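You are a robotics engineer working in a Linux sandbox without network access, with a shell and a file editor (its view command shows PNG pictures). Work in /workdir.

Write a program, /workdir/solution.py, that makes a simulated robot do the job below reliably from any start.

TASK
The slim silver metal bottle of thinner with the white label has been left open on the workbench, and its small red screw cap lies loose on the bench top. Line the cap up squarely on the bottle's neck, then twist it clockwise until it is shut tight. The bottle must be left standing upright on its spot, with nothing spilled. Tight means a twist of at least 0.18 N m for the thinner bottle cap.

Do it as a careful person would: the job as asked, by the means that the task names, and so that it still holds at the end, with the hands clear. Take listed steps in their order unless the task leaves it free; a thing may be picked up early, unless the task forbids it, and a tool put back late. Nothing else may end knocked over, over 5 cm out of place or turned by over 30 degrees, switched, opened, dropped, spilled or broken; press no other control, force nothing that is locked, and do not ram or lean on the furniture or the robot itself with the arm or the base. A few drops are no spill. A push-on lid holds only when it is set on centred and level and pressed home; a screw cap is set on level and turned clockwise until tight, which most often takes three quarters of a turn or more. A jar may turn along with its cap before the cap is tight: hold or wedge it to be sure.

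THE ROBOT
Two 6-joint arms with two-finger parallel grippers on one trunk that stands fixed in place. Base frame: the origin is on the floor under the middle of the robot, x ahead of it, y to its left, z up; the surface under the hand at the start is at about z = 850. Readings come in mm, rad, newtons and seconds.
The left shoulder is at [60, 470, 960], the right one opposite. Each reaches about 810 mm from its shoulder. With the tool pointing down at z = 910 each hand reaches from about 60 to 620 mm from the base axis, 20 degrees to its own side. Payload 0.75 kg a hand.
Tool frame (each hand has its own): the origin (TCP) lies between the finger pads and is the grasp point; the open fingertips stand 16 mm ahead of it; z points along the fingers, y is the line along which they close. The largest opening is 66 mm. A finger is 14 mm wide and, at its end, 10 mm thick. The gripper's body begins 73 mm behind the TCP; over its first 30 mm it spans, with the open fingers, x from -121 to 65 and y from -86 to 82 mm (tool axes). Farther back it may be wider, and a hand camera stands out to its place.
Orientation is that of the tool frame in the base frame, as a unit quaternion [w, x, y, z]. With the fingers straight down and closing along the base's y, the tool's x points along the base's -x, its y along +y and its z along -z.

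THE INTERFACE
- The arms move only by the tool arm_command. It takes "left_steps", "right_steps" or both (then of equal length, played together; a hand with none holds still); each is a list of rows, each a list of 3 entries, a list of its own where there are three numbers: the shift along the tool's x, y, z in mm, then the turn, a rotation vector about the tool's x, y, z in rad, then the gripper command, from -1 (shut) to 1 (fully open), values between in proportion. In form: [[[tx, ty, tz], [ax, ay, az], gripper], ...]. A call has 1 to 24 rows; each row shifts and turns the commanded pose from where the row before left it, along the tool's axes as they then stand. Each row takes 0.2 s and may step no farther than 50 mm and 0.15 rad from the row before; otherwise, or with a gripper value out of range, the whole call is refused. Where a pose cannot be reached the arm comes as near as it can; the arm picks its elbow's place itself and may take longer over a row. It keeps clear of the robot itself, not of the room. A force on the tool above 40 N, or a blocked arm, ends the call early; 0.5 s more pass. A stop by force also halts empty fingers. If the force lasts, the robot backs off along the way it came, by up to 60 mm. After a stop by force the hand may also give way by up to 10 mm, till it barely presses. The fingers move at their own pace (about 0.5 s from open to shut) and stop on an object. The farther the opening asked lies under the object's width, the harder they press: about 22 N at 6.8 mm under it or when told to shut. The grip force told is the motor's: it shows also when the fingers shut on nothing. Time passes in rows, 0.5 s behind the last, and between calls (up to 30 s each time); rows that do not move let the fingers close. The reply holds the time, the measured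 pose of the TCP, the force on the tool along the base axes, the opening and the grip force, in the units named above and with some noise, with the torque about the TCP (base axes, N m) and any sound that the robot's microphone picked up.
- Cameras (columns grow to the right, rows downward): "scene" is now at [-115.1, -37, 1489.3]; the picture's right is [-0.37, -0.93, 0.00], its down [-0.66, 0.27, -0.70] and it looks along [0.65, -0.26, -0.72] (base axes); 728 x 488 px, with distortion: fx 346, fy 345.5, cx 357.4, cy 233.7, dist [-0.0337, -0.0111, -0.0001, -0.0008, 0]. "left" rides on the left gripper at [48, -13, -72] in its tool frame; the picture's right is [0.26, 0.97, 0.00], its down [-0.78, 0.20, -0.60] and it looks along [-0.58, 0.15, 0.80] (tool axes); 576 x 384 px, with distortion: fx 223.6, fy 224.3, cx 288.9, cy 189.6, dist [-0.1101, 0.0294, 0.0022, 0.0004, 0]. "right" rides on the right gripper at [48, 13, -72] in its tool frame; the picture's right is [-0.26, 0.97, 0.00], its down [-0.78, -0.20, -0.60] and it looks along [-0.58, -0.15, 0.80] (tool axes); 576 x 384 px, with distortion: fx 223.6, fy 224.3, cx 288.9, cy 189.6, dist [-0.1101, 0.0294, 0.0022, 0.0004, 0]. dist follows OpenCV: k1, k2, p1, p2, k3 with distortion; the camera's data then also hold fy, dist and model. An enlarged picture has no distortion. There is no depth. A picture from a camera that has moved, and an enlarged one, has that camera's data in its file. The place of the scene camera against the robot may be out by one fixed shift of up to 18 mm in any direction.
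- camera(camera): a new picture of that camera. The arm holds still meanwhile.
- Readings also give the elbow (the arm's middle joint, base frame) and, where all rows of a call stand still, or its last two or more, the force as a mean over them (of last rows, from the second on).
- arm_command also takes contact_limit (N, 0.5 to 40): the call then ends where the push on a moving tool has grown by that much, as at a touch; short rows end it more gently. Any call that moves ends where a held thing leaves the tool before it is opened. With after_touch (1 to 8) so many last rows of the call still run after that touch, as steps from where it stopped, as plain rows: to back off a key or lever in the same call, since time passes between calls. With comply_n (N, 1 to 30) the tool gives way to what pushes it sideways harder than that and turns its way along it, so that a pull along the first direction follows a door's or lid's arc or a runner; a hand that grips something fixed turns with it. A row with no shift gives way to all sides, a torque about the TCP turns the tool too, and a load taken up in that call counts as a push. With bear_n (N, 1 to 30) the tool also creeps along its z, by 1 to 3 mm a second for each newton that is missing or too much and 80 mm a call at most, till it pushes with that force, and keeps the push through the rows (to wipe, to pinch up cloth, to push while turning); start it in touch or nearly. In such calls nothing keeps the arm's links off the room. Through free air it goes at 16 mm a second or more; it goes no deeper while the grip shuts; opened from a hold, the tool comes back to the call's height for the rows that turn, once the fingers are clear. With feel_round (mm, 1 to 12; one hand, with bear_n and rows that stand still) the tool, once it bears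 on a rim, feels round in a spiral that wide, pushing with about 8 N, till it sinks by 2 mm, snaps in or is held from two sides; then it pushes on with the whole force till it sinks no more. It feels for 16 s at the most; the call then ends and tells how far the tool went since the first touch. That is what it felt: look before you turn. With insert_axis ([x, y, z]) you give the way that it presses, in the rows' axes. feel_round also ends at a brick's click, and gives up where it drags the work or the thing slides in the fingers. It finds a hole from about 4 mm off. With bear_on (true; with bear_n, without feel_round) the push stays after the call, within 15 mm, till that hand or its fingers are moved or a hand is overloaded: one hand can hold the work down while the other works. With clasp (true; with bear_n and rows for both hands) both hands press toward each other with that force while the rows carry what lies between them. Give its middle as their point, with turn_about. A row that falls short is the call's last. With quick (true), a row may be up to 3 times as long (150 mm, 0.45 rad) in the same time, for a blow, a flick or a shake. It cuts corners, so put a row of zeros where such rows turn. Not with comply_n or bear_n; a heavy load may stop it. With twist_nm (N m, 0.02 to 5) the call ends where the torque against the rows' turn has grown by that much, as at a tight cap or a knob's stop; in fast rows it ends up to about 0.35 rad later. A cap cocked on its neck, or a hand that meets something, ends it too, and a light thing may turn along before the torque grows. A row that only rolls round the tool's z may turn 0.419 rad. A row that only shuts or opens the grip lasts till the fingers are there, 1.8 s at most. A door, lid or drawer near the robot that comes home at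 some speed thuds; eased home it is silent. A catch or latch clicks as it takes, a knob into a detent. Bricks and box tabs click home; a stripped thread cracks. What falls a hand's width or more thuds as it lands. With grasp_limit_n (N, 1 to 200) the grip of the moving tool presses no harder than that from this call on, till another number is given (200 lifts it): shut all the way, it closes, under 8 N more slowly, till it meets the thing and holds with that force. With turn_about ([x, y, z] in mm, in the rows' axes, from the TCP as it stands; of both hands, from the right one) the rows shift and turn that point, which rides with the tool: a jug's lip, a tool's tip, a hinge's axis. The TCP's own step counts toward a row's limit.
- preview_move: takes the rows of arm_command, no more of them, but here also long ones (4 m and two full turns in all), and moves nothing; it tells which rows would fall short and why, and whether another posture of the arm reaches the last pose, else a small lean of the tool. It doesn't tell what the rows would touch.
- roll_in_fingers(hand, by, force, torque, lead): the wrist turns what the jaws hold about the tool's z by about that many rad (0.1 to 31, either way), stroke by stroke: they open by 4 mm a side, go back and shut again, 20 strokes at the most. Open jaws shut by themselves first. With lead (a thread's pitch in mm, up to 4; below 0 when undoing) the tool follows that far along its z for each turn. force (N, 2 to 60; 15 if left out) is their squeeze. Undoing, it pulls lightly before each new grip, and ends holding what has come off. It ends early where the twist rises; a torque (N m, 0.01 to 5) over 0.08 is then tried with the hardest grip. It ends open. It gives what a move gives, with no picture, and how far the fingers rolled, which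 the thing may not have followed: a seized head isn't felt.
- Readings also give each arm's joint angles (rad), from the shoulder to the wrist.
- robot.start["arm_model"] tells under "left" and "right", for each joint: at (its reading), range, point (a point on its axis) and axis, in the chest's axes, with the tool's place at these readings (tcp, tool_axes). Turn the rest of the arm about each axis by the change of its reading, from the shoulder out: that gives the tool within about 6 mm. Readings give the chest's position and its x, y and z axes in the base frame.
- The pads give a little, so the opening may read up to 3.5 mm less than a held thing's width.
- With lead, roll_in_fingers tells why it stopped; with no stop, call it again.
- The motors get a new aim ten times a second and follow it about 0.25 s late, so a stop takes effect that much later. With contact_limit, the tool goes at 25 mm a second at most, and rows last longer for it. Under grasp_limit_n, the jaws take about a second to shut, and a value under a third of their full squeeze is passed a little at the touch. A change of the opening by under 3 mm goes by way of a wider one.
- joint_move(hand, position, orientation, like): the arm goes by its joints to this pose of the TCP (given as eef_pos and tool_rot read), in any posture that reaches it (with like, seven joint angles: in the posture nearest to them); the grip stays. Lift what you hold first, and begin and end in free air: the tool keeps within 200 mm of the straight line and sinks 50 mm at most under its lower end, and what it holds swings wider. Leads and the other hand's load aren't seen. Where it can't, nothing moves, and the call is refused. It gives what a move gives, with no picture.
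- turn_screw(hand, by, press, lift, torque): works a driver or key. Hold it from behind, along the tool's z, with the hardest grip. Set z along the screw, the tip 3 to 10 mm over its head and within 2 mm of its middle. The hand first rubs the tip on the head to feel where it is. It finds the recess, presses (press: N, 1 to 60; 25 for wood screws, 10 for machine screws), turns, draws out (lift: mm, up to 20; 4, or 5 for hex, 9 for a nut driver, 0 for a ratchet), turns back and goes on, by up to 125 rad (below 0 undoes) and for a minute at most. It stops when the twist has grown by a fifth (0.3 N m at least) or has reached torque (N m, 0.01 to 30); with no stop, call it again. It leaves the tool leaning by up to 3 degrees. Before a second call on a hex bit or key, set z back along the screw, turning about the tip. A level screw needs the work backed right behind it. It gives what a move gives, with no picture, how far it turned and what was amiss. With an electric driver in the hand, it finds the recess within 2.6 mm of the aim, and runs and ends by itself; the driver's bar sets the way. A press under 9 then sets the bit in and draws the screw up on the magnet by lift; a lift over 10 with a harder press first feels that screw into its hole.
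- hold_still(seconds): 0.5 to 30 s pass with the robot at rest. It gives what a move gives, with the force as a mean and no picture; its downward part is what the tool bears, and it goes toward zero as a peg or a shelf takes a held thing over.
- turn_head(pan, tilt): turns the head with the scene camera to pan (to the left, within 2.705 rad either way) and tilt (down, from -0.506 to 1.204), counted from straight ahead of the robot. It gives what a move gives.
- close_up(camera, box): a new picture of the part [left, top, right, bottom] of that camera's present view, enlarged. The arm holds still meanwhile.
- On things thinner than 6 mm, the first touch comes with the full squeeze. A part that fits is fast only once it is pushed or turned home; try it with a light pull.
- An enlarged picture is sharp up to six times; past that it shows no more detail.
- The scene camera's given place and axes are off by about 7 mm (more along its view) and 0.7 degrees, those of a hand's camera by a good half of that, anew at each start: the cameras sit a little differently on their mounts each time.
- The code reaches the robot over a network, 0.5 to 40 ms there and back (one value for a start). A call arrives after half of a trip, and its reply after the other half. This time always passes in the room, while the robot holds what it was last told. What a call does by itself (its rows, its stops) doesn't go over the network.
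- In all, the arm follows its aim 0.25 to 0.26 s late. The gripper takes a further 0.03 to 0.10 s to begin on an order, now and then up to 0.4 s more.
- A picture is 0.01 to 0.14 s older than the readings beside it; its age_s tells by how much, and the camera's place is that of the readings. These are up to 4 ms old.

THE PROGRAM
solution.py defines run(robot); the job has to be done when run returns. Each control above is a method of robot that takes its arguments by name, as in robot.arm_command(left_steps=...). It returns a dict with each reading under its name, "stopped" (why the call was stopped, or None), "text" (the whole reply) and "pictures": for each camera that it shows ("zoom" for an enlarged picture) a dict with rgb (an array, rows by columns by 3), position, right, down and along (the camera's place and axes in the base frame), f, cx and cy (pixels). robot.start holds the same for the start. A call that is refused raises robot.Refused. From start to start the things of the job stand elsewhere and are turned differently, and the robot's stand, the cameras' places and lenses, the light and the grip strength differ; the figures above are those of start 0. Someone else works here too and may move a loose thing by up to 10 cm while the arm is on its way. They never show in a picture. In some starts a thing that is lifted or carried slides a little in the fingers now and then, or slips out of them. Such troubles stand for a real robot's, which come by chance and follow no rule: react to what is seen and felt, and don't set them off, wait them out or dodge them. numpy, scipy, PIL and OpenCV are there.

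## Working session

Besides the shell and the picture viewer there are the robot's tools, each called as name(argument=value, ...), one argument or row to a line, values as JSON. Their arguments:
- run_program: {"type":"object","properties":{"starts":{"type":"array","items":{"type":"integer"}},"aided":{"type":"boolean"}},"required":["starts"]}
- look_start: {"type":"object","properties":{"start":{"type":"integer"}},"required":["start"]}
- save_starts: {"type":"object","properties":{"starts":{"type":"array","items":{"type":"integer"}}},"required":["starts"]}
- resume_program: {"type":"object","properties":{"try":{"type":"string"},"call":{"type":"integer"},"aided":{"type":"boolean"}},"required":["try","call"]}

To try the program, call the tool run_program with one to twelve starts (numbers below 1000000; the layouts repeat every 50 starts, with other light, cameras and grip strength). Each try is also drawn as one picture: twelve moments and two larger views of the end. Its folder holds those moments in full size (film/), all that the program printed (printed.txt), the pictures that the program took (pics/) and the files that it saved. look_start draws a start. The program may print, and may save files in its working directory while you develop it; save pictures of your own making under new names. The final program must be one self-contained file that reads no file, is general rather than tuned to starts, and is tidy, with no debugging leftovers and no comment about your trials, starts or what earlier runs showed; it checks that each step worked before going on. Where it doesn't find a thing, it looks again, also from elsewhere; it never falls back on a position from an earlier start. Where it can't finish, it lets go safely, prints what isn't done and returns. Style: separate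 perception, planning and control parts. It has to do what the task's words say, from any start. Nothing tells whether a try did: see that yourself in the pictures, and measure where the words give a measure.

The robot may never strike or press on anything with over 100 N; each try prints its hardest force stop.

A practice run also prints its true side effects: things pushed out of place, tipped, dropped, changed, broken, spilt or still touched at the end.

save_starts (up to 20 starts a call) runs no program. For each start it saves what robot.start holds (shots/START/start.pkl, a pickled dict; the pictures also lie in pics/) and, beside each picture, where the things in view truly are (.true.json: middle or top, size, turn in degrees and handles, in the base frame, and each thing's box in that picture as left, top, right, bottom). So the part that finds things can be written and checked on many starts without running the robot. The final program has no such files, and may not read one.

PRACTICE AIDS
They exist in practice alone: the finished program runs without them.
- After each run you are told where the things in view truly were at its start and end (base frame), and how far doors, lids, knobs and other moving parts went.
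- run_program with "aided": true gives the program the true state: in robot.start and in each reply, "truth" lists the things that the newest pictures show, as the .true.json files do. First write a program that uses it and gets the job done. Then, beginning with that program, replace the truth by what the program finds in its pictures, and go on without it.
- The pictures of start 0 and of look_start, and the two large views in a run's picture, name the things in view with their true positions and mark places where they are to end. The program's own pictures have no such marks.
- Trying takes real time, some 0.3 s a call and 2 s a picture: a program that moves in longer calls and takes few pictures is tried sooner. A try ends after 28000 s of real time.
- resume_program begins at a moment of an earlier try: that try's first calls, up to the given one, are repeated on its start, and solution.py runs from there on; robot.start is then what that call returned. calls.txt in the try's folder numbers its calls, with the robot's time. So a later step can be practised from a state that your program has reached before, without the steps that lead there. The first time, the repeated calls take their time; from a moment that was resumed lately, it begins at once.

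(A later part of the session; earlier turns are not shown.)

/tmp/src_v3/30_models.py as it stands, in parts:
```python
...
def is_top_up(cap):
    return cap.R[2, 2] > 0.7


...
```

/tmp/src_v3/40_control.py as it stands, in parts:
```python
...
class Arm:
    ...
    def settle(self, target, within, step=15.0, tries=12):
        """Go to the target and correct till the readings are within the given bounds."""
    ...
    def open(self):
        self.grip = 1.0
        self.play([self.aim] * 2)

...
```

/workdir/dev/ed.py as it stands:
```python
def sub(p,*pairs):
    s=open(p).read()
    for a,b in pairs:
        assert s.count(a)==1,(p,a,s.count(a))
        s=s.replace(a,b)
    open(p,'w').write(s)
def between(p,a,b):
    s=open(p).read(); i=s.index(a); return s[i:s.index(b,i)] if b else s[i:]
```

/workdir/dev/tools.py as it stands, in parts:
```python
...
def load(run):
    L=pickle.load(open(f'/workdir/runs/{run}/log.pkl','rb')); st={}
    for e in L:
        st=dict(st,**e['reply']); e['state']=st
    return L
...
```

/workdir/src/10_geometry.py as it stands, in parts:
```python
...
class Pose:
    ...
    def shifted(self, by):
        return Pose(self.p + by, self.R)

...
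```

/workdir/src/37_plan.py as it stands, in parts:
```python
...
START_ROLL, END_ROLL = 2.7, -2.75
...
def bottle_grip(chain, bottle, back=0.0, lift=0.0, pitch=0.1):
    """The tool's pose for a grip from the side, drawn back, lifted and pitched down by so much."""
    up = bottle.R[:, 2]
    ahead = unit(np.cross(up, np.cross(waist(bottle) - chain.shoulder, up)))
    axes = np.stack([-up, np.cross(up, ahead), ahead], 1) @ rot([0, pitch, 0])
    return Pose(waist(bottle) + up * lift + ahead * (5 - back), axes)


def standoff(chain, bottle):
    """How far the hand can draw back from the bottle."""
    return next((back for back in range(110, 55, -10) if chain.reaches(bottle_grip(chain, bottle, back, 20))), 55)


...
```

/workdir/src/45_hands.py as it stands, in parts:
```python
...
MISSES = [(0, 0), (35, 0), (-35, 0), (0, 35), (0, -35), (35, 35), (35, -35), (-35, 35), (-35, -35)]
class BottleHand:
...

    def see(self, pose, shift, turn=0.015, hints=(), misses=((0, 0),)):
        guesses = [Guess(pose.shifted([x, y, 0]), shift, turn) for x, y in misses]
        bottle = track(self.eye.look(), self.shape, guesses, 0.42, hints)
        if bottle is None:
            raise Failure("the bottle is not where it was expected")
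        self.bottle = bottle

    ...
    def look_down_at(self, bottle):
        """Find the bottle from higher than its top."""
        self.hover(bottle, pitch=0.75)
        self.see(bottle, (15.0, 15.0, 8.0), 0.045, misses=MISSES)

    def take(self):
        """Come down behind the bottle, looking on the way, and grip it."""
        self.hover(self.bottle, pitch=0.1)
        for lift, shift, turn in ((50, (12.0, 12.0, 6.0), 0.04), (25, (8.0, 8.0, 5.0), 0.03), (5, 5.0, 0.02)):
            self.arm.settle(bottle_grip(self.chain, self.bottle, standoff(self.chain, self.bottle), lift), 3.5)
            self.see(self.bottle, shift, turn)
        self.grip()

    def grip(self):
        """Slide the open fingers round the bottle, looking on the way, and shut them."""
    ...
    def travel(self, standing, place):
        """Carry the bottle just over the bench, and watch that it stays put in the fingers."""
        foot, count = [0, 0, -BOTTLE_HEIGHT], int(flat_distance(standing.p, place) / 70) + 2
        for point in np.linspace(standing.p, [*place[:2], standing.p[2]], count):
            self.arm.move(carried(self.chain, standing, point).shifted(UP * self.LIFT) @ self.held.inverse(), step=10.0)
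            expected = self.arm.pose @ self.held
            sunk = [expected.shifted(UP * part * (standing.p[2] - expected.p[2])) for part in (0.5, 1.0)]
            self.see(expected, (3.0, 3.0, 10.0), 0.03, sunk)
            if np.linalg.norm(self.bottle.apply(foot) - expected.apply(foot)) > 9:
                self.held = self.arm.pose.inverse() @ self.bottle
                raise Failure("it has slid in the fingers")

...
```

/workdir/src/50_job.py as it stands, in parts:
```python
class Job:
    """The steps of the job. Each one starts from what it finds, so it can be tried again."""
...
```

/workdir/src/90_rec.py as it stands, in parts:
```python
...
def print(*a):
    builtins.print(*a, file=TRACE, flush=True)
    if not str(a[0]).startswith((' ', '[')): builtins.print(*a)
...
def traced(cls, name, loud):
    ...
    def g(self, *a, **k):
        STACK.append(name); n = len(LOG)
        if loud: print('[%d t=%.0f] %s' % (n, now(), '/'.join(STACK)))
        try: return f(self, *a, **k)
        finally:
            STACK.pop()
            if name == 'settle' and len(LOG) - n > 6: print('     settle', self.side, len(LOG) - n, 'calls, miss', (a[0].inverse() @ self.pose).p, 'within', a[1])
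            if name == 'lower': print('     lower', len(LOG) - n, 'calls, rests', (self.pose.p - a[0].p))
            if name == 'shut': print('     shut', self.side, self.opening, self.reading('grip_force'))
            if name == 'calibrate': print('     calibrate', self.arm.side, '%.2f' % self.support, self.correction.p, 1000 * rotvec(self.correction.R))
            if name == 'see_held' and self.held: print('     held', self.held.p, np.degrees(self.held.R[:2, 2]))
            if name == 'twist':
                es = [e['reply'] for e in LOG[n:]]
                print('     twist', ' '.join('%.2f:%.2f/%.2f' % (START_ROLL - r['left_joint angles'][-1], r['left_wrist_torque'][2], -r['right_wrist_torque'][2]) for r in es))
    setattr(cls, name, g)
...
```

```bash
cd /workdir; cp -r src /tmp/src_v4; for s in 31 35 39 40 43 46 48 49; do echo == $s; grep -A1 "look_down_at" runs/027_start$s/trace.txt | tail -1| cut -c1-150;  grep -A1 "hold_bottle/take" runs/027_start$s/trace.txt | tail -1| cut -c1-150; grep -c close_in runs/027_start$s/trace.txt; grep "  twist" runs/027_start$s/trace.txt | rev | cut -c1-130 | rev; done; cat runs/027_start49/trace.txt | cut -c1-170 | tail -75
```

```text
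== 31
     [11] BOTTLE sup 0.76 merit 245 p [406.6 -97.  984.5] tilt [-2.5  6.1] d [ 7.3 -5.6 -5.5]
     [19] BOTTLE sup 0.62 merit 188 p [388.9 -79.8 981.7] tilt [-1.7  5.7] d [-17.7  17.3  -2.8]
1
== 35
     [11] BOTTLE sup 0.57 merit 187 p [463.9 -58.5 979.5] tilt [ 5.3 -2.1] d [ 14.4   2.2 -10.5]
     [19] BOTTLE sup 0.65 merit 214 p [468.5 -59.3 981.3] tilt [ 6.7 -3.1] d [ 4.6 -0.8  1.8]
1
== 39
     [11] BOTTLE sup 0.76 merit 220 p [361.7 -94.9 981. ] tilt [5.  0.2] d [ 18.1 -27.2  -9. ]
     [19] BOTTLE sup 0.69 merit 226 p [ 382.5 -105.   982.1] tilt [3.3 0.7] d [ 20.8 -10.2   1.1]
1
== 40
     [11] BOTTLE sup 0.84 merit 258 p [291.7 -76.3 995.6] tilt [-2.6  2.6] d [-15.3  26.2   5.6]
     [19] BOTTLE sup 0.70 merit 152 p [ 256.8  -70.  1003.7] tilt [-0.5 -0.2] d [-34.9   6.4   8.1]
1
== 43
     [11] BOTTLE sup 0.82 merit 206 p [311.3 -60.5 977.5] tilt [2.4 4.1] d [-18.2  -8.8 -12.5]
     [19] BOTTLE sup 0.61 merit 158 p [316.2 -55.5 975.3] tilt [2.2 3.3] d [ 5.   5.1 -2.2]
1
== 46
     [11] BOTTLE sup 0.66 merit 181 p [477.2  16.9 978.4] tilt [-0.9  6.1] d [ -2.5 -13.3 -11.6]
     [20] BOTTLE sup 0.61 merit 175 p [464.1  32.8 976.8] tilt [-0.1  6. ] d [-13.1  15.9  -1.6]
1
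== 48
     [11] BOTTLE sup 0.74 merit 188 p [390.  -59.2 984.8] tilt [-1.3  4.5] d [20.3  1.5 -5.2]
     [19] BOTTLE sup 0.69 merit 166 p [384.  -56.3 984.9] tilt [-1.6  4.8] d [-6.   2.9  0.1]
1
== 49
     [11] BOTTLE sup 0.75 merit 282 p [530.6  28.  988.1] tilt [1.5 1.9] d [  0.9 -13.7  -1.9]
     [20] BOTTLE sup 0.64 merit 208 p [531.2  26.9 989.2] tilt [1.5 1.9] d [ 0.5 -1.   1.1]
1
     [84] BOTTLE sup 0.67 merit 368 p [ 495.7    0.8 1006.1] tilt [0.2 0.7] d [0.  0.4 0. ]
     [85] truth thinner bottle [456.0, 39.0, 937.0] tilt 0 yaw -26.0
     [86] BOTTLE sup 0.54 merit 323 p [ 459.5   41.1 1007.4] tilt [1. 1.] d [1.4 1.1 1.2]
     [87] truth thinner bottle [416.0, 80.0, 938.0] tilt 0 yaw -21.0
     [88] BOTTLE sup 0.68 merit 358 p [ 417.9   80.2 1007.8] tilt [-0.1  0.4] d [-0.2  0.1 -0. ]
     [89] truth thinner bottle [378.0, 117.0, 937.0] tilt 0 yaw -16.0
     [90] BOTTLE sup 0.66 merit 337 p [ 379.   118.5 1006.6] tilt [-0.   0.8] d [-0.4  0.3 -0.3]
[91 t=117] close_bottle/carry/set_down
     [91] truth thinner bottle [377.0, 119.0, 923.0] tilt 0 yaw -16.0
     [92] truth thinner bottle [378.0, 118.0, 920.0] tilt 0 yaw -16.0
     lower 4 calls, rests [-0.1  0.2  1.2]
     [96] BOTTLE sup 0.61 merit 347 p [379.7 119.3 990.1] tilt [-0.   0.6] d [-0.3  0.6  1. ]
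     [97] BOTTLE sup 0.60 merit 345 p [379.7 119.4 990.1] tilt [-0.   0.6] d [-0.1  0.   0. ]
     shut right 58.4 21.8
     [100] BOTTLE sup 0.64 merit 331 p [378.6 119.9 990.8] tilt [-0.2  0.6] d [-1.1  0.5  0.7]
[101 t=128] close_bottle/wait_at
[101 t=128] close_bottle/wait_at/bring
     [101] truth thinner bottle cap [379.0, 308.0, 895.0] tilt 4 yaw -68.0
     [103] CAP sup 0.83 merit 240 p [379.3 305.7 900.8] tilt [-3.2  0.9] d [ 0.2  0.  -0.4]
     held [ 2.3 -0.2  4.2] [-2.3 -0.9]
[104 t=130] close_bottle/seat
[104 t=130] close_bottle/seat/close_in
     [104] truth thinner bottle cap [380.0, 308.0, 915.0] tilt 4 yaw -68.0
     [105] truth thinner bottle cap [378.0, 310.0, 1046.0] tilt 4 yaw -68.0
     [107] truth thinner bottle cap [367.0, 158.0, 1046.0] tilt 3 yaw -95.0
     [109] CAP sup 0.92 merit 154 p [ 366.6  151.5 1051.7] tilt [-3.2  0.1] d [ 0.3 -1.4 -0.1]
     held [ 3.7 -0.1  4.2] [-3.3 -0.7]
     [109] BOTTLE sup 0.59 merit 244 p [378.6 112.1 990.2] tilt [-3.2 -0.3] d [ 0.1 -7.7  1.4]
     [110] truth thinner bottle cap [369.0, 142.0, 1025.0] tilt 3 yaw -96.0
     [112] CAP sup 0.90 merit 206 p [ 368.8  136.1 1030.8] tilt [-3.7  0.3] d [-0.   0.6 -0.3]
     held [ 3.1 -0.2  4.6] [-4.2 -0.4]
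     [112] BOTTLE sup 0.68 merit 418 p [377.6 112.1 989.5] tilt [-3.  -0.6] d [-1.  -0.1 -0.7]
     [113] truth thinner bottle cap [371.0, 141.0, 1012.0] tilt 2 yaw -96.0
     [115] CAP sup 0.91 merit 218 p [ 369.6  135.4 1017.5] tilt [-3.5 -0.2] d [-0.7  0.5 -0.3]
     held [2.4 0.3 4.9] [-4.7 -0.1]
     [115] BOTTLE sup 0.73 merit 470 p [376.3 112.5 989.3] tilt [-2.9 -0.6] d [-1.3  0.4 -0.1]
     [116] truth thinner bottle cap [376.0, 119.0, 1008.0] tilt 2 yaw -97.0
     [118] CAP sup 0.90 merit 278 p [ 374.9  112.5 1014.2] tilt [-3.9  1. ] d [ 0.3 -0.   0.6]
     held [2.5 0.  4.4] [-6.2  0.1]
     [120] truth thinner bottle cap [376.0, 119.0, 1000.0] tilt 0 yaw -97.0
[122 t=147] close_bottle/twist
     [136] truth thinner bottle cap [376.0, 118.0, 997.0] tilt 0 yaw 101.0
     twist 0.16:0.08/0.04 0.35:0.09/0.05 0.54:0.09/0.04 0.73:0.12/0.11 0.93:0.09/0.14 1.13:0.21/0.12 1.17:0.15/0.11 1.36:0.11/0.11 1.56:0.14/0.06 1.76:0.10/0.10 1.96:0.12
     [151] CAP sup 0.74 merit 211 p [ 375.8  111.3 1001.8] tilt [-2.4 -0.4] d [ 0.1 -0.1  0.1]
     held [2.5 0.2 4.2] [-5.5  0.9]
[152 t=174] return_bottle
[152 t=174] return_bottle/park
[158 t=184] return_bottle/hold_bottle
     [158] CLOSED_BOTTLE sup 0.70 merit 383 p [378.4 119.2 991.5] tilt [0.  0.1] d [-0.2 -0.1  0.5]
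[159 t=184] return_bottle/carry
     [159] truth thinner bottle [376.0, 119.0, 935.0] tilt 1 yaw -17.0
     [159] truth thinner bottle cap [376.0, 118.0, 1012.0] tilt 1 yaw -1.0
     [160] CLOSED_BOTTLE sup 0.68 merit 369 p [ 378.2  119.4 1005.7] tilt [-0.2 -0.1] d [ 0.2 -0.   0.5]
     [161] truth thinner bottle [425.0, 88.0, 939.0] tilt 1 yaw -22.0
     [161] truth thinner bottle cap [426.0, 87.0, 1016.0] tilt 1 yaw -6.0
     [162] CLOSED_BOTTLE sup 0.68 merit 379 p [ 427.6   87.8 1009.4] tilt [0. 0.] d [0.  0.  0.2]
     [163] truth thinner bottle [478.0, 56.0, 943.0] tilt 1 yaw -27.0
     [163] truth thinner bottle cap [478.0, 55.0, 1019.0] tilt 1 yaw -11.0
     [164] CLOSED_BOTTLE sup 0.68 merit 373 p [ 480.2   56.  1012.4] tilt [-0.3 -0.1] d [0.3 0.2 0.2]
     [165] truth thinner bottle [527.0, 26.0, 942.0] tilt 1 yaw -32.0
     [165] truth thinner bottle cap [526.0, 26.0, 1019.0] tilt 1 yaw -16.0
     [166] CLOSED_BOTTLE sup 0.67 merit 376 p [ 528.4   26.5 1011.7] tilt [-0.2  0.2] d [ 0.3 -0.   0.2]
[167 t=197] return_bottle/carry/set_down
     [167] truth thinner bottle [529.0, 24.0, 927.0] tilt 1 yaw -32.0
     [167] truth thinner bottle cap [529.0, 23.0, 1004.0] tilt 1 yaw -16.0
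     [168] truth thinner bottle [529.0, 24.0, 922.0] tilt 1 yaw -32.0
     [168] truth thinner bottle cap [529.0, 23.0, 999.0] tilt 1 yaw -16.0
     lower 5 calls, rests [ 0.6 -0.1 -1.9]
     [172] truth thinner bottle cap [529.0, 25.0, 996.0] tilt 0 yaw -16.0
     [173] CLOSED_BOTTLE sup 0.68 merit 410 p [531.6  26.1 989.4] tilt [0.1 0.7] d [ 1.6  1.9 -2.1]
[174 t=204] return_bottle/withdraw
[177 t=211] check_result
     [179] find CLOSED_BOTTLE [533.9  24.4 990. ] sup 0.65
Done: the cap is tight and the bottle stands on its spot.
calls 180 MB 183 sim 212 real 579 cpu 73bash: rev: command not found
bash: rev: command not found
bash: rev: command not found
bash: rev: command not found
bash: rev: command not found
bash: rev: command not found
bash: rev: command not found
bash: rev: command not found
bash: rev: command not found
bash: rev: command not found
bash: rev: command not found
bash: rev: command not found
bash: rev: command not found
bash: rev: command not found
bash: rev: command not found
bash: rev: command not found
```

View /workdir/runs/027_start49/film.png

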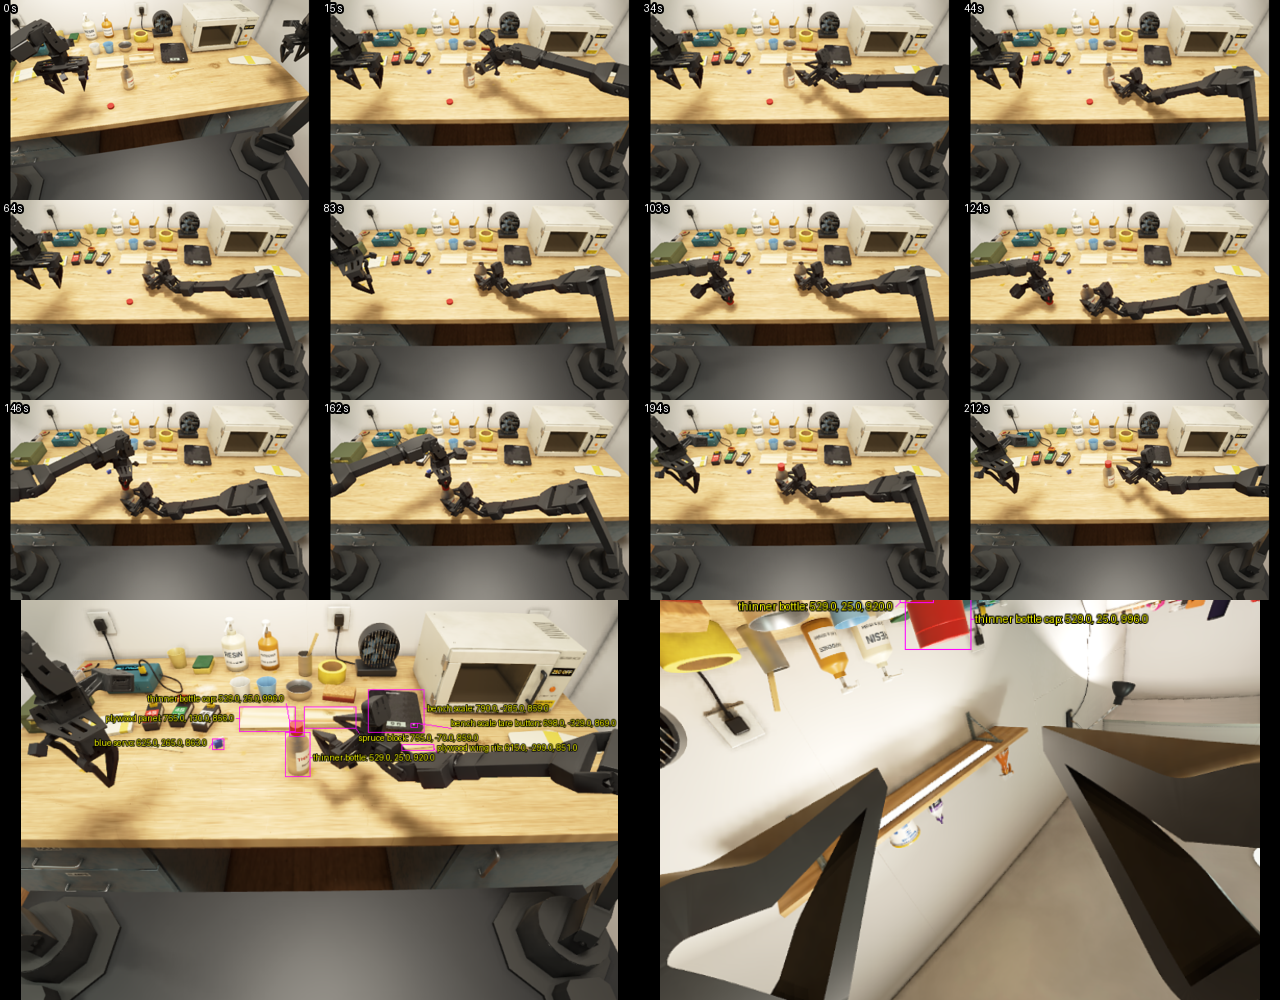

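```bash
cd /workdir && cat > /tmp/e4.py <<'E'
exec(open('/workdir/dev/ed.py').read())
p='src/45_hands.py'
sub(p,(between(p,'        for lift, shift, turn in ((50','        self.grip()\n\n    def grip'),
'''        for lift, *doubt in ((50, (12.0, 12.0, 6.0), 0.04, MISSES), (25, (8.0, 8.0, 5.0), 0.03), (5, 5.0, 0.02)):
            self.arm.settle(bottle_grip(self.chain, self.bottle, standoff(self.chain, self.bottle), lift), 3.5)
            self.see(self.bottle, *doubt)
'''),
("turn=0.015, hints=(), misses=((0, 0),)):","turn=0.015, misses=((0, 0),), hints=()):"),
("0.045, misses=MISSES)","0.045, MISSES)"),
("0.03, sunk)","0.03, hints=sunk)"))
import pickle
keys={s:pickle.load(open(f'/workdir/runs/027_start{s}/log.pkl','rb'))[0]['reply']['left_joint angles'][:4] for s in (31,35,39,40,43,46,48,49)}
print(keys)
open('/workdir/dev/inject2.py','w').write('''

KEYS = %r
CASES = {31: 'scan stroke', 35: 'liftoff', 39: 'lean_out', 40: 'lean_in', 43: 'moved', 46: 'scan2 lean_far', 48: 'stroke liftoff', 49: 'roll0'}
_init = Job.__init__
def init(self, robot):
    global END_ROLL, cap_grips
    _init(self, robot)
    s = min(KEYS, key=lambda s: np.abs(np.subtract(KEYS[s], robot.start['left_joint angles'][:4])).sum()); case = CASES[s].split(); print('CASE', s, case)
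    if 'scan' in case or 'scan2' in case:
        f = self.capper.expected_neck; self.capper.expected_neck = lambda place: f(place + ([0, 20, 0] if 'scan' in case else [-50, -45, 0]))
    if 'stroke' in case: END_ROLL = -0.5
    if 'liftoff' in case:
        g, n = self.capper.sits_level, []
        self.capper.sits_level = lambda: (n.append(1), g() and len(n) != 1)[1]
    only = dict(lean_out=(START_ROLL, 0.25), lean_in=(0.0, -0.3), lean_far=(0.0, -0.6), roll0=(0.0, 0.0))
    for k in only:
        if k in case:
            h, grip = cap_grips, only[k]
            cap_grips = lambda chain, cap: [grip] if is_top_up(cap) and cap.p[1] < 200 else h(chain, cap)
    if 'moved' in case:
        def fake(f, by):
            n = []
            return lambda: (n.append(1), f().shifted(np.array(by) * (len(n) == 1)))[1]
        self.survey_bottle, self.survey_cap = fake(self.survey_bottle, [70, -70, 0]), fake(self.survey_cap, [-40, 90, 0])
Job.__init__ = init
''' % keys)
E
python3 /tmp/e4.py && ./build.sh src/50_job.py dev/inject2.py
```

```text
{31: [1.047, 0.243, 0.0, 1.129], 35: [1.047, 0.248, 0.0, 1.122], 39: [1.049, 0.265, 0.0, 1.096], 40: [1.061, 0.368, 0.0, 0.944], 43: [1.044, 0.23, 0.0, 1.014], 46: [0.867, 0.086, 0.0, 1.346], 48: [1.063, 0.379, 0.0, 0.927], 49: [0.866, 0.059, 0.0, 1.374]}
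```

run_program(
  starts=[31,35,39,40,43,46,48,49],
  aided=true,
)

```text
start 31: the program ran to its end; ended at 979 s after 623 calls; force stops 0; side effects: none; picture: runs/028_start31/film.png
truly, at the start (base frame, mm): thinner bottle middle [407.0, -106.0, 920.0], turned -32.0 degrees; thinner bottle cap middle [350.0, 120.0, 856.0], turned -90.0 degrees; foam tailplane middle [587.0, -760.0, 854.0], turned -99.0 degrees; blue servo middle [575.0, 265.0, 863.0], turned -55.0 degrees
truly, at the end (base frame, mm): thinner bottle middle [410.0, -106.0, 920.0], turned -33.0 degrees; thinner bottle cap middle [410.0, -106.0, 997.0], turned 80.0 degrees; plywood wing rib middle [566.0, -299.0, 851.0], turned -82.0 degrees; blue servo's arm middle [581.0, 256.0, 878.0], turned to -0.0 degrees (shut -90.0, open 90.0); blue servo middle [575.0, 265.0, 863.0], turned -55.0 degrees; plywood wing rib middle [575.0, 438.0, 851.0], turned -102.0 degrees; spruce block middle [705.0, -70.0, 859.0], turned -90.0 degrees
truly, parts that move: blue servo's arm turns from -90 (shut) to 90 (open) degrees: -0 at the start, -0 to -0 on the way, -0 at the end; bench scale tare button slides from 0 (shut) to 2 (open) mm: -0 at the start, -0 to -0 on the way, -0 at the end; top drawer slides from 0 (shut) to 380 (open) mm: 0 at the start, 0 to 0 on the way, 0 at the end
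CASE 31 ['scan', 'stroke']
Setting the bottle down: it has slid in the fingers.
Trying again: the cap is not tight yet.
Trying again: the cap is not where it was expected.
Trying again: the cap is not where it was expected.
Trying again: the bottle is not where it was expected.
Setting the bottle down: it has slid in the fingers.
Trying again: the cap is not where it was expected.
Trying again: the cap is not where it was expected.
Setting the bottle down: it has slid in the fingers.
Trying again: the bottle is not where it was expected.
Trying again: the bottle is not where it was expected.
Trying again: the cap is not where it was expected.
Trying again: the cap is not where it was expected.
Trying again: the cap is not where it was expected.
Setting the bottle down: it has slid in the fingers.
Setting the bottle down: it has slid in the fingers.
Not done: the cap is not tight (the cap is not where it was expected).
calls 624 MB 228 sim 979 real 2267 cpu 423

start 35: the program ran to its end; ended at 626 s after 453 calls; force stops 0; side effects: none; picture: runs/028_start35/film.png
truly, at the start (base frame, mm): thinner bottle middle [456.0, -52.0, 920.0], turned -78.0 degrees; thinner bottle cap middle [400.0, 70.0, 856.0], turned -90.0 degrees; foam tailplane middle [637.0, -810.0, 854.0], turned -99.0 degrees; blue servo middle [625.0, 215.0, 863.0], turned -55.0 degrees
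truly, at the end (base frame, mm): thinner bottle middle [458.0, -55.0, 920.0], turned -82.0 degrees; thinner bottle cap middle [458.0, -55.0, 996.0], turned -13.0 degrees; spruce block middle [755.0, -120.0, 859.0], turned -90.0 degrees; blue servo's arm middle [631.0, 206.0, 878.0], turned to -0.0 degrees (shut -90.0, open 90.0)
truly, parts that move: bench scale tare button slides from 0 (shut) to 2 (open) mm: -0 at the start, -0 to -0 on the way, -0 at the end; blue servo's arm turns from -90 (shut) to 90 (open) degrees: -0 at the start, -0 to -0 on the way, -0 at the end; top drawer slides from 0 (shut) to 380 (open) mm: 0 at the start, 0 to 0 on the way, 0 at the end
CASE 35 ['liftoff']
Setting the bottle down: the bottle is not where it was expected.
Setting the bottle down: it has slid in the fingers.
Setting the bottle down: it has slid in the fingers.
Setting the bottle down: it has slid in the fingers.
Setting the bottle down: it has slid in the fingers.
Trying again: arm_command was refused: row 1 steps farther than a row can; nothing moved.
Trying again: the cap is not where it was expected.
Trying again: the cap is not where it was expected.
Setting the bottle down: it has slid in the fingers.
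Setting the bottle down: it has slid in the fingers.
Trying again: the cap is not where it was expected.
Setting the bottle down: it has slid in the fingers.
Setting the bottle down: it has slid in the fingers.
Not done: the cap is not tight (the cap is not where it was expected).
calls 453 MB 205 sim 626 real 1529 cpu 246

start 39: the program ran to its end; ended at 230 s after 193 calls; force stops 0; side effects: none; picture: runs/028_start39/film.png
truly, at the start (base frame, mm): thinner bottle middle [357.0, -86.0, 920.0], turned -56.0 degrees; thinner bottle cap middle [350.0, 70.0, 856.0], turned -90.0 degrees; plywood wing rib middle [565.0, -349.0, 851.0], turned -82.0 degrees; blue servo middle [575.0, 215.0, 863.0], turned -55.0 degrees
truly, at the end (base frame, mm): thinner bottle middle [361.0, -83.0, 920.0], turned -50.0 degrees; thinner bottle cap middle [361.0, -83.0, 996.0], turned 8.0 degrees; plywood wing rib middle [565.0, -349.0, 851.0], turned -82.0 degrees; plywood wing rib middle [575.0, 388.0, 851.0], turned -102.0 degrees; blue servo's arm middle [581.0, 206.0, 878.0], turned to -0.0 degrees (shut -90.0, open 90.0); blue servo middle [575.0, 215.0, 863.0], turned -55.0 degrees
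truly, parts that move: blue servo's arm turns from -90 (shut) to 90 (open) degrees: -0 at the start, -0 to -0 on the way, -0 at the end; bench scale tare button slides from 0 (shut) to 2 (open) mm: -0 at the start, -0 to -0 on the way, -0 at the end; top drawer slides from 0 (shut) to 380 (open) mm: 0 at the start, 0 to 0 on the way, 0 at the end
CASE 39 ['lean_out']
Setting the bottle down: it has slid in the fingers.
Done: the cap is tight and the bottle stands on its spot.
calls 194 MB 183 sim 230 real 684 cpu 86

start 40: the program ran to its end; ended at 267 s after 225 calls; force stops 0; side effects: none; picture: runs/028_start40/film.png
truly, at the start (base frame, mm): thinner bottle middle [292.0, -92.0, 920.0], turned 146.0 degrees; thinner bottle cap middle [350.0, 70.0, 856.0], turned -90.0 degrees; plywood wing rib middle [565.0, -349.0, 851.0], turned -82.0 degrees; blue servo middle [575.0, 215.0, 863.0], turned -55.0 degrees
truly, at the end (base frame, mm): thinner bottle middle [292.0, -90.0, 920.0], turned 161.0 degrees; thinner bottle cap middle [292.0, -90.0, 996.0], turned 154.0 degrees; plywood wing rib middle [565.0, -349.0, 851.0], turned -82.0 degrees; plywood wing rib middle [575.0, 388.0, 851.0], turned -102.0 degrees; blue servo's arm middle [581.0, 206.0, 878.0], turned to -0.0 degrees (shut -90.0, open 90.0); blue servo middle [575.0, 215.0, 863.0], turned -55.0 degrees
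truly, parts that move: blue servo's arm turns from -90 (shut) to 90 (open) degrees: -0 at the start, -0 to -0 on the way, -0 at the end; bench scale tare button slides from 0 (shut) to 2 (open) mm: -0 at the start, -0 to -0 on the way, -0 at the end
CASE 40 ['lean_in']
Setting the bottle down: it has slid in the fingers.
Setting the bottle down: it has slid in the fingers.
Setting the bottle down: it has slid in the fingers.
Done: the cap is tight and the bottle stands on its spot.
calls 226 MB 183 sim 267 real 890 cpu 93

start 43: the program ran to its end; ended at 258 s after 190 calls; force stops 0; side effects: none; picture: runs/028_start43/film.png
truly, at the start (base frame, mm): thinner bottle middle [306.0, -54.0, 920.0], turned -141.0 degrees; thinner bottle cap middle [350.0, 70.0, 856.0], turned -90.0 degrees; plywood wing rib middle [566.0, -349.0, 851.0], turned -82.0 degrees; blue servo middle [575.0, 215.0, 863.0], turned -55.0 degrees
truly, at the end (base frame, mm): thinner bottle middle [308.0, -52.0, 920.0], turned -146.0 degrees; thinner bottle cap middle [308.0, -52.0, 996.0], turned 18.0 degrees; plywood wing rib middle [566.0, -349.0, 851.0], turned -82.0 degrees; plywood wing rib middle [575.0, 388.0, 851.0], turned -102.0 degrees; blue servo's arm middle [581.0, 206.0, 878.0], turned to -0.0 degrees (shut -90.0, open 90.0); blue servo middle [575.0, 215.0, 863.0], turned -55.0 degrees
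truly, parts that move: blue servo's arm turns from -90 (shut) to 90 (open) degrees: -0 at the start, -0 to -0 on the way, -0 at the end; bench scale tare button slides from 0 (shut) to 2 (open) mm: -0 at the start, -0 to -0 on the way, -0 at the end; top drawer slides from 0 (shut) to 380 (open) mm: 0 at the start, 0 to 0 on the way, 0 at the end
CASE 43 ['moved']
Trying again: the bottle has been moved.
Trying again: the cap is not where it was expected.
Done: the cap is tight and the bottle stands on its spot.
calls 191 MB 183 sim 258 real 709 cpu 107

start 46: the program ran to its end; ended at 265 s after 220 calls; force stops 0; side effects: none; picture: runs/028_start46/film.png
truly, at the start (base frame, mm): thinner bottle middle [475.0, 14.0, 920.0], turned 27.0 degrees; thinner bottle cap middle [350.0, 70.0, 856.0], turned -90.0 degrees; blue servo middle [575.0, 215.0, 863.0], turned -55.0 degrees; plywood wing rib middle [575.0, 388.0, 851.0], turned -102.0 degrees
truly, at the end (base frame, mm): thinner bottle middle [476.0, 17.0, 920.0], turned 21.0 degrees; thinner bottle cap middle [476.0, 17.0, 996.0], turned 153.0 degrees; spruce block middle [705.0, -120.0, 859.0], turned -90.0 degrees; blue servo's arm middle [581.0, 206.0, 878.0], turned to -0.0 degrees (shut -90.0, open 90.0); blue servo middle [575.0, 215.0, 863.0], turned -55.0 degrees; plywood wing rib middle [566.0, -349.0, 851.0], turned -82.0 degrees; plywood panel middle [705.0, 80.0, 856.0], turned -90.0 degrees; plywood wing rib middle [575.0, 388.0, 851.0], turned -102.0 degrees; bench scale tare button middle [648.0, -379.0, 869.0], slid to -0.0 (shut 0.0, open 2.0)
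truly, parts that move: blue servo's arm turns from -90 (shut) to 90 (open) degrees: -0 at the start, -0 to -0 on the way, -0 at the end; bench scale tare button slides from 0 (shut) to 2 (open) mm: -0 at the start, -0 to -0 on the way, -0 at the end; top drawer slides from 0 (shut) to 380 (open) mm: 0 at the start, 0 to 0 on the way, 0 at the end
CASE 46 ['scan2', 'lean_far']
Done: the cap is tight and the bottle stands on its spot.
calls 221 MB 188 sim 265 real 741 cpu 105

start 48: the program ran to its end; ended at 567 s after 307 calls; force stops 2, the hardest at 40 N; side effects: thinner bottle tipped; spilled 87 ml or g; thinner bottle was pushed out of place; something was spilt; picture: runs/028_start48/film.png
truly, at the start (base frame, mm): thinner bottle middle [388.0, -66.0, 920.0], turned 151.0 degrees; thinner bottle cap middle [300.0, 70.0, 856.0], turned -90.0 degrees; blue servo middle [525.0, 215.0, 863.0], turned -55.0 degrees; plywood wing rib middle [515.0, -349.0, 851.0], turned -82.0 degrees; plywood panel middle [655.0, 80.0, 856.0], turned -90.0 degrees
truly, at the end (base frame, mm): thinner bottle middle [320.0, 200.0, 880.0], turned 160.0 degrees; thinner bottle cap middle [367.0, 367.0, 856.0], turned -122.0 degrees; plywood wing rib middle [525.0, 388.0, 851.0], turned -102.0 degrees; blue servo's arm middle [531.0, 206.0, 878.0], turned to -0.0 degrees (shut -90.0, open 90.0); blue servo middle [525.0, 215.0, 863.0], turned -55.0 degrees
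truly, parts that move: bench scale tare button slides from 0 (shut) to 2 (open) mm: -0 at the start, -0 to -0 on the way, -0 at the end; blue servo's arm turns from -90 (shut) to 90 (open) degrees: -0 at the start, -0 to -0 on the way, -0 at the end; top drawer slides from 0 (shut) to 380 (open) mm: 0 at the start, 0 to 0 on the way, 0 at the end
CASE 48 ['stroke', 'liftoff']
Trying again: the cap did not take the thread.
Trying again: the left arm fell short: stopped in row 1 (left hand): the force on the tool passed its limit at 40 N (the readings are from after the stop); the commanded pose is now the measured one.
Trying again: the left arm fell short: stopped in row 6 (left hand): the force on the tool passed its limit at 40 N (the readings are from after the stop); the commanded pose is now the measured one.
Setting the bottle down: the bottle is not where it was expected.
Trying again: the bottle is not where it was expected.
Trying again: joint_move was refused: it found no way there; nothing moved.
Trying again: joint_move was refused: it found no way there; nothing moved.
Trying again: joint_move was refused: it found no way there; nothing moved.
Not done: the cap is not tight (joint_move was refused: it found no way there; nothing moved).
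calls 304 MB 220 sim 567 real 2453 cpu 350

start 49: the program ran to its end; ended at 260 s after 210 calls; force stops 0; side effects: none; picture: runs/028_start49/film.png
truly, at the start (base frame, mm): thinner bottle middle [526.0, 25.0, 920.0], turned -30.0 degrees; thinner bottle cap middle [400.0, 120.0, 856.0], turned -90.0 degrees; foam tailplane middle [637.0, -761.0, 854.0], turned -99.0 degrees; blue servo middle [625.0, 265.0, 863.0], turned -55.0 degrees
truly, at the end (base frame, mm): thinner bottle middle [526.0, 25.0, 920.0], turned -31.0 degrees; thinner bottle cap middle [526.0, 25.0, 996.0], turned 143.0 degrees; plywood wing rib middle [615.0, -299.0, 851.0], turned -82.0 degrees; spruce block middle [755.0, -70.0, 859.0], turned -90.0 degrees; blue servo's arm middle [631.0, 256.0, 878.0], turned to -0.0 degrees (shut -90.0, open 90.0); plywood panel middle [755.0, 130.0, 856.0], turned -90.0 degrees; blue servo middle [625.0, 265.0, 863.0], turned -55.0 degrees; bench scale tare button middle [698.0, -329.0, 869.0], slid to -0.0 (shut 0.0, open 2.0)
truly, parts that move: blue servo's arm turns from -90 (shut) to 90 (open) degrees: -0 at the start, -0 to -0 on the way, -0 at the end; bench scale tare button slides from 0 (shut) to 2 (open) mm: -0 at the start, -0 to -0 on the way, -0 at the end; top drawer slides from 0 (shut) to 380 (open) mm: 0 at the start, 0 to 0 on the way, 0 at the end
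CASE 49 ['roll0']
Setting the bottle down: it has slid in the fingers.
Done: the cap is tight and the bottle stands on its spot.
calls 211 MB 184 sim 260 real 749 cpu 99
```

```bash
cd /workdir; grep -n -A75 "close_bottle/twist" runs/028_start48/trace.txt | cut -c1-420 | head -90
```

```text
83:[115 t=152] close_bottle/twist
84-     twist 0.17:0.06/0.04 0.38:0.04/0.02 0.58:0.03/0.09 0.78:0.07/0.04 0.98:0.06/-0.00 1.18:0.07/0.07 1.38:0.06/0.02 1.57:0.08/0.03 1.77:0.08/0.12 1.98:0.07/0.05 2.17:0.04/0.03 2.37:0.06/0.09 2.57:0.04/0.12 2.77:0.09/0.05 2.97:0.07/0.04 3.17:0.10/0.10
85-     [132] CAP sup 0.83 merit 233 p [ 350.2   75.5 1006.6] tilt [-2.6 -0.9] d [-0.2 -1.  -0.3]
86-     held [1.5 0.4 4.6] [0.1 0.5]
87-[133 t=167] close_bottle/lift_off
88-     [135] truth thinner bottle [346.0, 80.0, 928.0] tilt 1 yaw 164.0
89-     [135] truth thinner bottle cap [347.0, 79.0, 1007.0] tilt 1 yaw -86.0
90-Trying again: the cap did not take the thread.
91-[136 t=177] recover
92-[136 t=177] close_bottle
93-[136 t=177] close_bottle/hold_bottle
94-[136 t=177] close_bottle/wait_at
95-[136 t=177] close_bottle/wait_at/bring
96-     [136] truth thinner bottle [346.0, 82.0, 938.0] tilt 2 yaw 164.0
97-     [136] truth thinner bottle cap [347.0, 80.0, 1017.0] tilt 2 yaw -86.0
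98-     [137] truth thinner bottle [347.0, 83.0, 958.0] tilt 2 yaw 164.0
99-     [137] truth thinner bottle cap [349.0, 82.0, 1037.0] tilt 2 yaw -86.0
100-     [138] note: stopped in row 1 (left hand): the force on the tool passed its limit at 40 N (the readings are from after the stop); the commanded pose is now the measured one
101-Trying again: the left arm fell short: stopped in row 1 (left hand): the force on the tool passed its limit at 40 N (the readings are from after the stop); the commanded pose is now the measured one.
102-[139 t=179] recover
103-[139 t=179] close_bottle
104-[139 t=179] close_bottle/hold_bottle
105-[139 t=179] close_bottle/wait_at
106-[139 t=179] close_bottle/wait_at/bring
107-     [140] note: stopped in row 6 (left hand): the force on the tool passed its limit at 40 N (the readings are from after the stop); the commanded pose is now the measured one
108-     [140] truth thinner bottle [335.0, 115.0, 971.0] tilt 42 yaw 164.0
109-     [140] truth thinner bottle cap [355.0, 164.0, 1029.0] tilt 42 yaw -81.0
110-Trying again: the left arm fell short: stopped in row 6 (left hand): the force on the tool passed its limit at 40 N (the readings are from after the stop); the commanded pose is now the measured one.
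111-[141 t=182] recover
112-[141 t=182] recover/park
113-     [141] truth thinner bottle [347.0, 110.0, 970.0] tilt 49 yaw 160.0
114-     [141] truth thinner bottle cap [375.0, 163.0, 1022.0] tilt 49 yaw -79.0
115-     [142] truth thinner bottle [334.0, 117.0, 970.0] tilt 49 yaw 162.0
116-     [142] truth thinner bottle cap [357.0, 172.0, 1022.0] tilt 49 yaw -63.0
117-[147 t=193] close_bottle
118-[147 t=193] close_bottle/hold_bottle
119-[148 t=193] close_bottle/fetch_cap
120-     [150] find cap at [496.4 232.3 859. ]: False p [480.4 238.2 858.6] axis [-0.9, 0.44, -0.01] | up, down, rim, other rim: 0.29/-53 0.15/-170 0.42/-22 0.34/-68
121-     [151] truth thinner bottle cap [356.0, 172.0, 1019.0] tilt 49 yaw -63.0
122-     [151] find cap at [652.2 469.3 859. ]: False p [647.7 448.4 868.8] axis [0.06, -1.0, 0.01] | up, down, rim, other rim: 0.29/-47 0.18/-131 0.36/-37 0.28/-77
123-     [152] truth thinner bottle [332.0, 116.0, 967.0] tilt 49 yaw 162.0
124-     [152] find cap at [746.4 387.5 859. ]: False p [746.2 397.2 862.8] axis [-0.02, -0.01, 1.0] | up, down, rim, other rim: 0.24/-54 0.20/-113 0.26/-59 0.22/-71
125-     [155] find cap at [502.4 244.3 859. ]: False p [483.1 243.4 867.6] axis [-0.9, 0.43, -0.01] | up, down, rim, other rim: 0.19/-87 0.11/-206 0.42/-27 0.35/-72
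126-     [156] find cap at [654.2 473.4 859. ]: False p [634.7 464.3 864. ] axis [-0.99, -0.15, -0.0] | up, down, rim, other rim: 0.27/-57 0.20/-147 0.36/-42 0.18/-94
127-     [157] find cap at [750.1 391.8 859. ]: False p [757.6 385.1 862.4] axis [-0.03, 0.0, 1.0] | up, down, rim, other rim: 0.26/-56 0.20/-128 0.27/-64 0.23/-75
128-     [160] find cap at [490.  220.7 859. ]: False p [468.9 222.5 863.7] axis [-0.92, 0.4, 0.01] | up, down, rim, other rim: 0.24/-62 0.13/-173 0.34/-44 0.32/-75
129-     [161] find cap at [652.8 465.9 859. ]: False p [645.6 446.3 867.4] axis [-0.15, -0.99, -0.0] | up, down, rim, other rim: 0.29/-42 0.18/-118 0.38/-30 0.31/-61
130-     [162] find cap at [746.  384.2 859. ]: False p [741.6 360.5 869. ] axis [-0.05, -1.0, -0.01] | up, down, rim, other rim: 0.23/-52 0.20/-107 0.29/-47 0.21/-68
131-     [163] find cap at [ 415.7 1091.8  859. ]: False p [ 421.9 1094.9  861.9] axis [-0.0, 0.02, 1.0] | up, down, rim, other rim: 0.15/-75 0.17/-134 0.21/-79 0.18/-112
132-     [166] find cap at [500.  210.5 859. ]: False p [483.7 212.  863. ] axis [-0.87, 0.5, 0.0] | up, down, rim, other rim: 0.25/-62 0.13/-175 0.39/-33 0.31/-86
133-     [167] find cap at [655.2 463.2 859. ]: False p [647.8 445.1 868.1] axis [-0.24, -0.97, 0.02] | up, down, rim, other rim: 0.28/-44 0.20/-112 0.36/-33 0.30/-62
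134-     [168] find cap at [752.1 381.1 859. ]: False p [759.2 373.3 863.7] axis [-0.01, -0.0, 1.0] | up, down, rim, other rim: 0.23/-52 0.20/-111 0.26/-56 0.19/-74
135-[169 t=252] close_bottle/fetch_cap/survey_cap/carry
136-     [170] BOTTLE sup 0.12 merit -109 p [ 298.9   96.9 1011.5] tilt [-5.   3.2] d [ -7.8  -4.2 -13.1]
137-Setting the bottle down: the bottle is not where it was expected.
138-[171 t=270] close_bottle/fetch_cap/survey_cap/carry/set_down
139-     [171] truth thinner bottle [306.0, 126.0, 951.0] tilt 51 yaw 164.0
140-     [171] truth thinner bottle cap [329.0, 184.0, 1001.0] tilt 51 yaw -59.0
141-     [173] truth thinner bottle [308.0, 125.0, 944.0] tilt 51 yaw 164.0
142-     [173] truth thinner bottle cap [330.0, 183.0, 994.0] tilt 51 yaw -59.0
143-     [174] truth thinner bottle [307.0, 125.0, 939.0] tilt 51 yaw 165.0
144-     [174] truth thinner bottle cap [330.0, 183.0, 988.0] tilt 51 yaw -59.0
145-     [175] truth thinner bottle [307.0, 125.0, 936.0] tilt 51 yaw 165.0
146-     [175] truth thinner bottle cap [330.0, 183.0, 985.0] tilt 51 yaw -59.0
147-     [176] truth thinner bottle [307.0, 126.0, 930.0] tilt 51 yaw 165.0
148-     [176] truth thinner bottle cap [329.0, 183.0, 979.0] tilt 51 yaw -59.0
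149-     [177] truth thinner bottle [308.0, 126.0, 927.0] tilt 51 yaw 165.0
150-     [177] truth thinner bottle cap [330.0, 184.0, 976.0] tilt 51 yaw -59.0
151-     [178] truth thinner bottle [308.0, 126.0, 924.0] tilt 51 yaw 165.0
152-     [179] truth thinner bottle [308.0, 126.0, 920.0] tilt 51 yaw 165.0
153-     [179] truth thinner bottle cap [330.0, 184.0, 969.0] tilt 51 yaw -59.0
154-     [180] truth thinner bottle [289.0, 135.0, 924.0] tilt 51 yaw 167.0
155-     [180] truth thinner bottle cap [307.0, 194.0, 974.0] tilt 51 yaw -58.0
156-     lower 10 calls, rests [-35.1  19.4  -4.8]
157-     [181] note: heard: thud
158-     [181] truth thinner bottle [320.0, 200.0, 880.0] tilt 90 yaw 160.0
```

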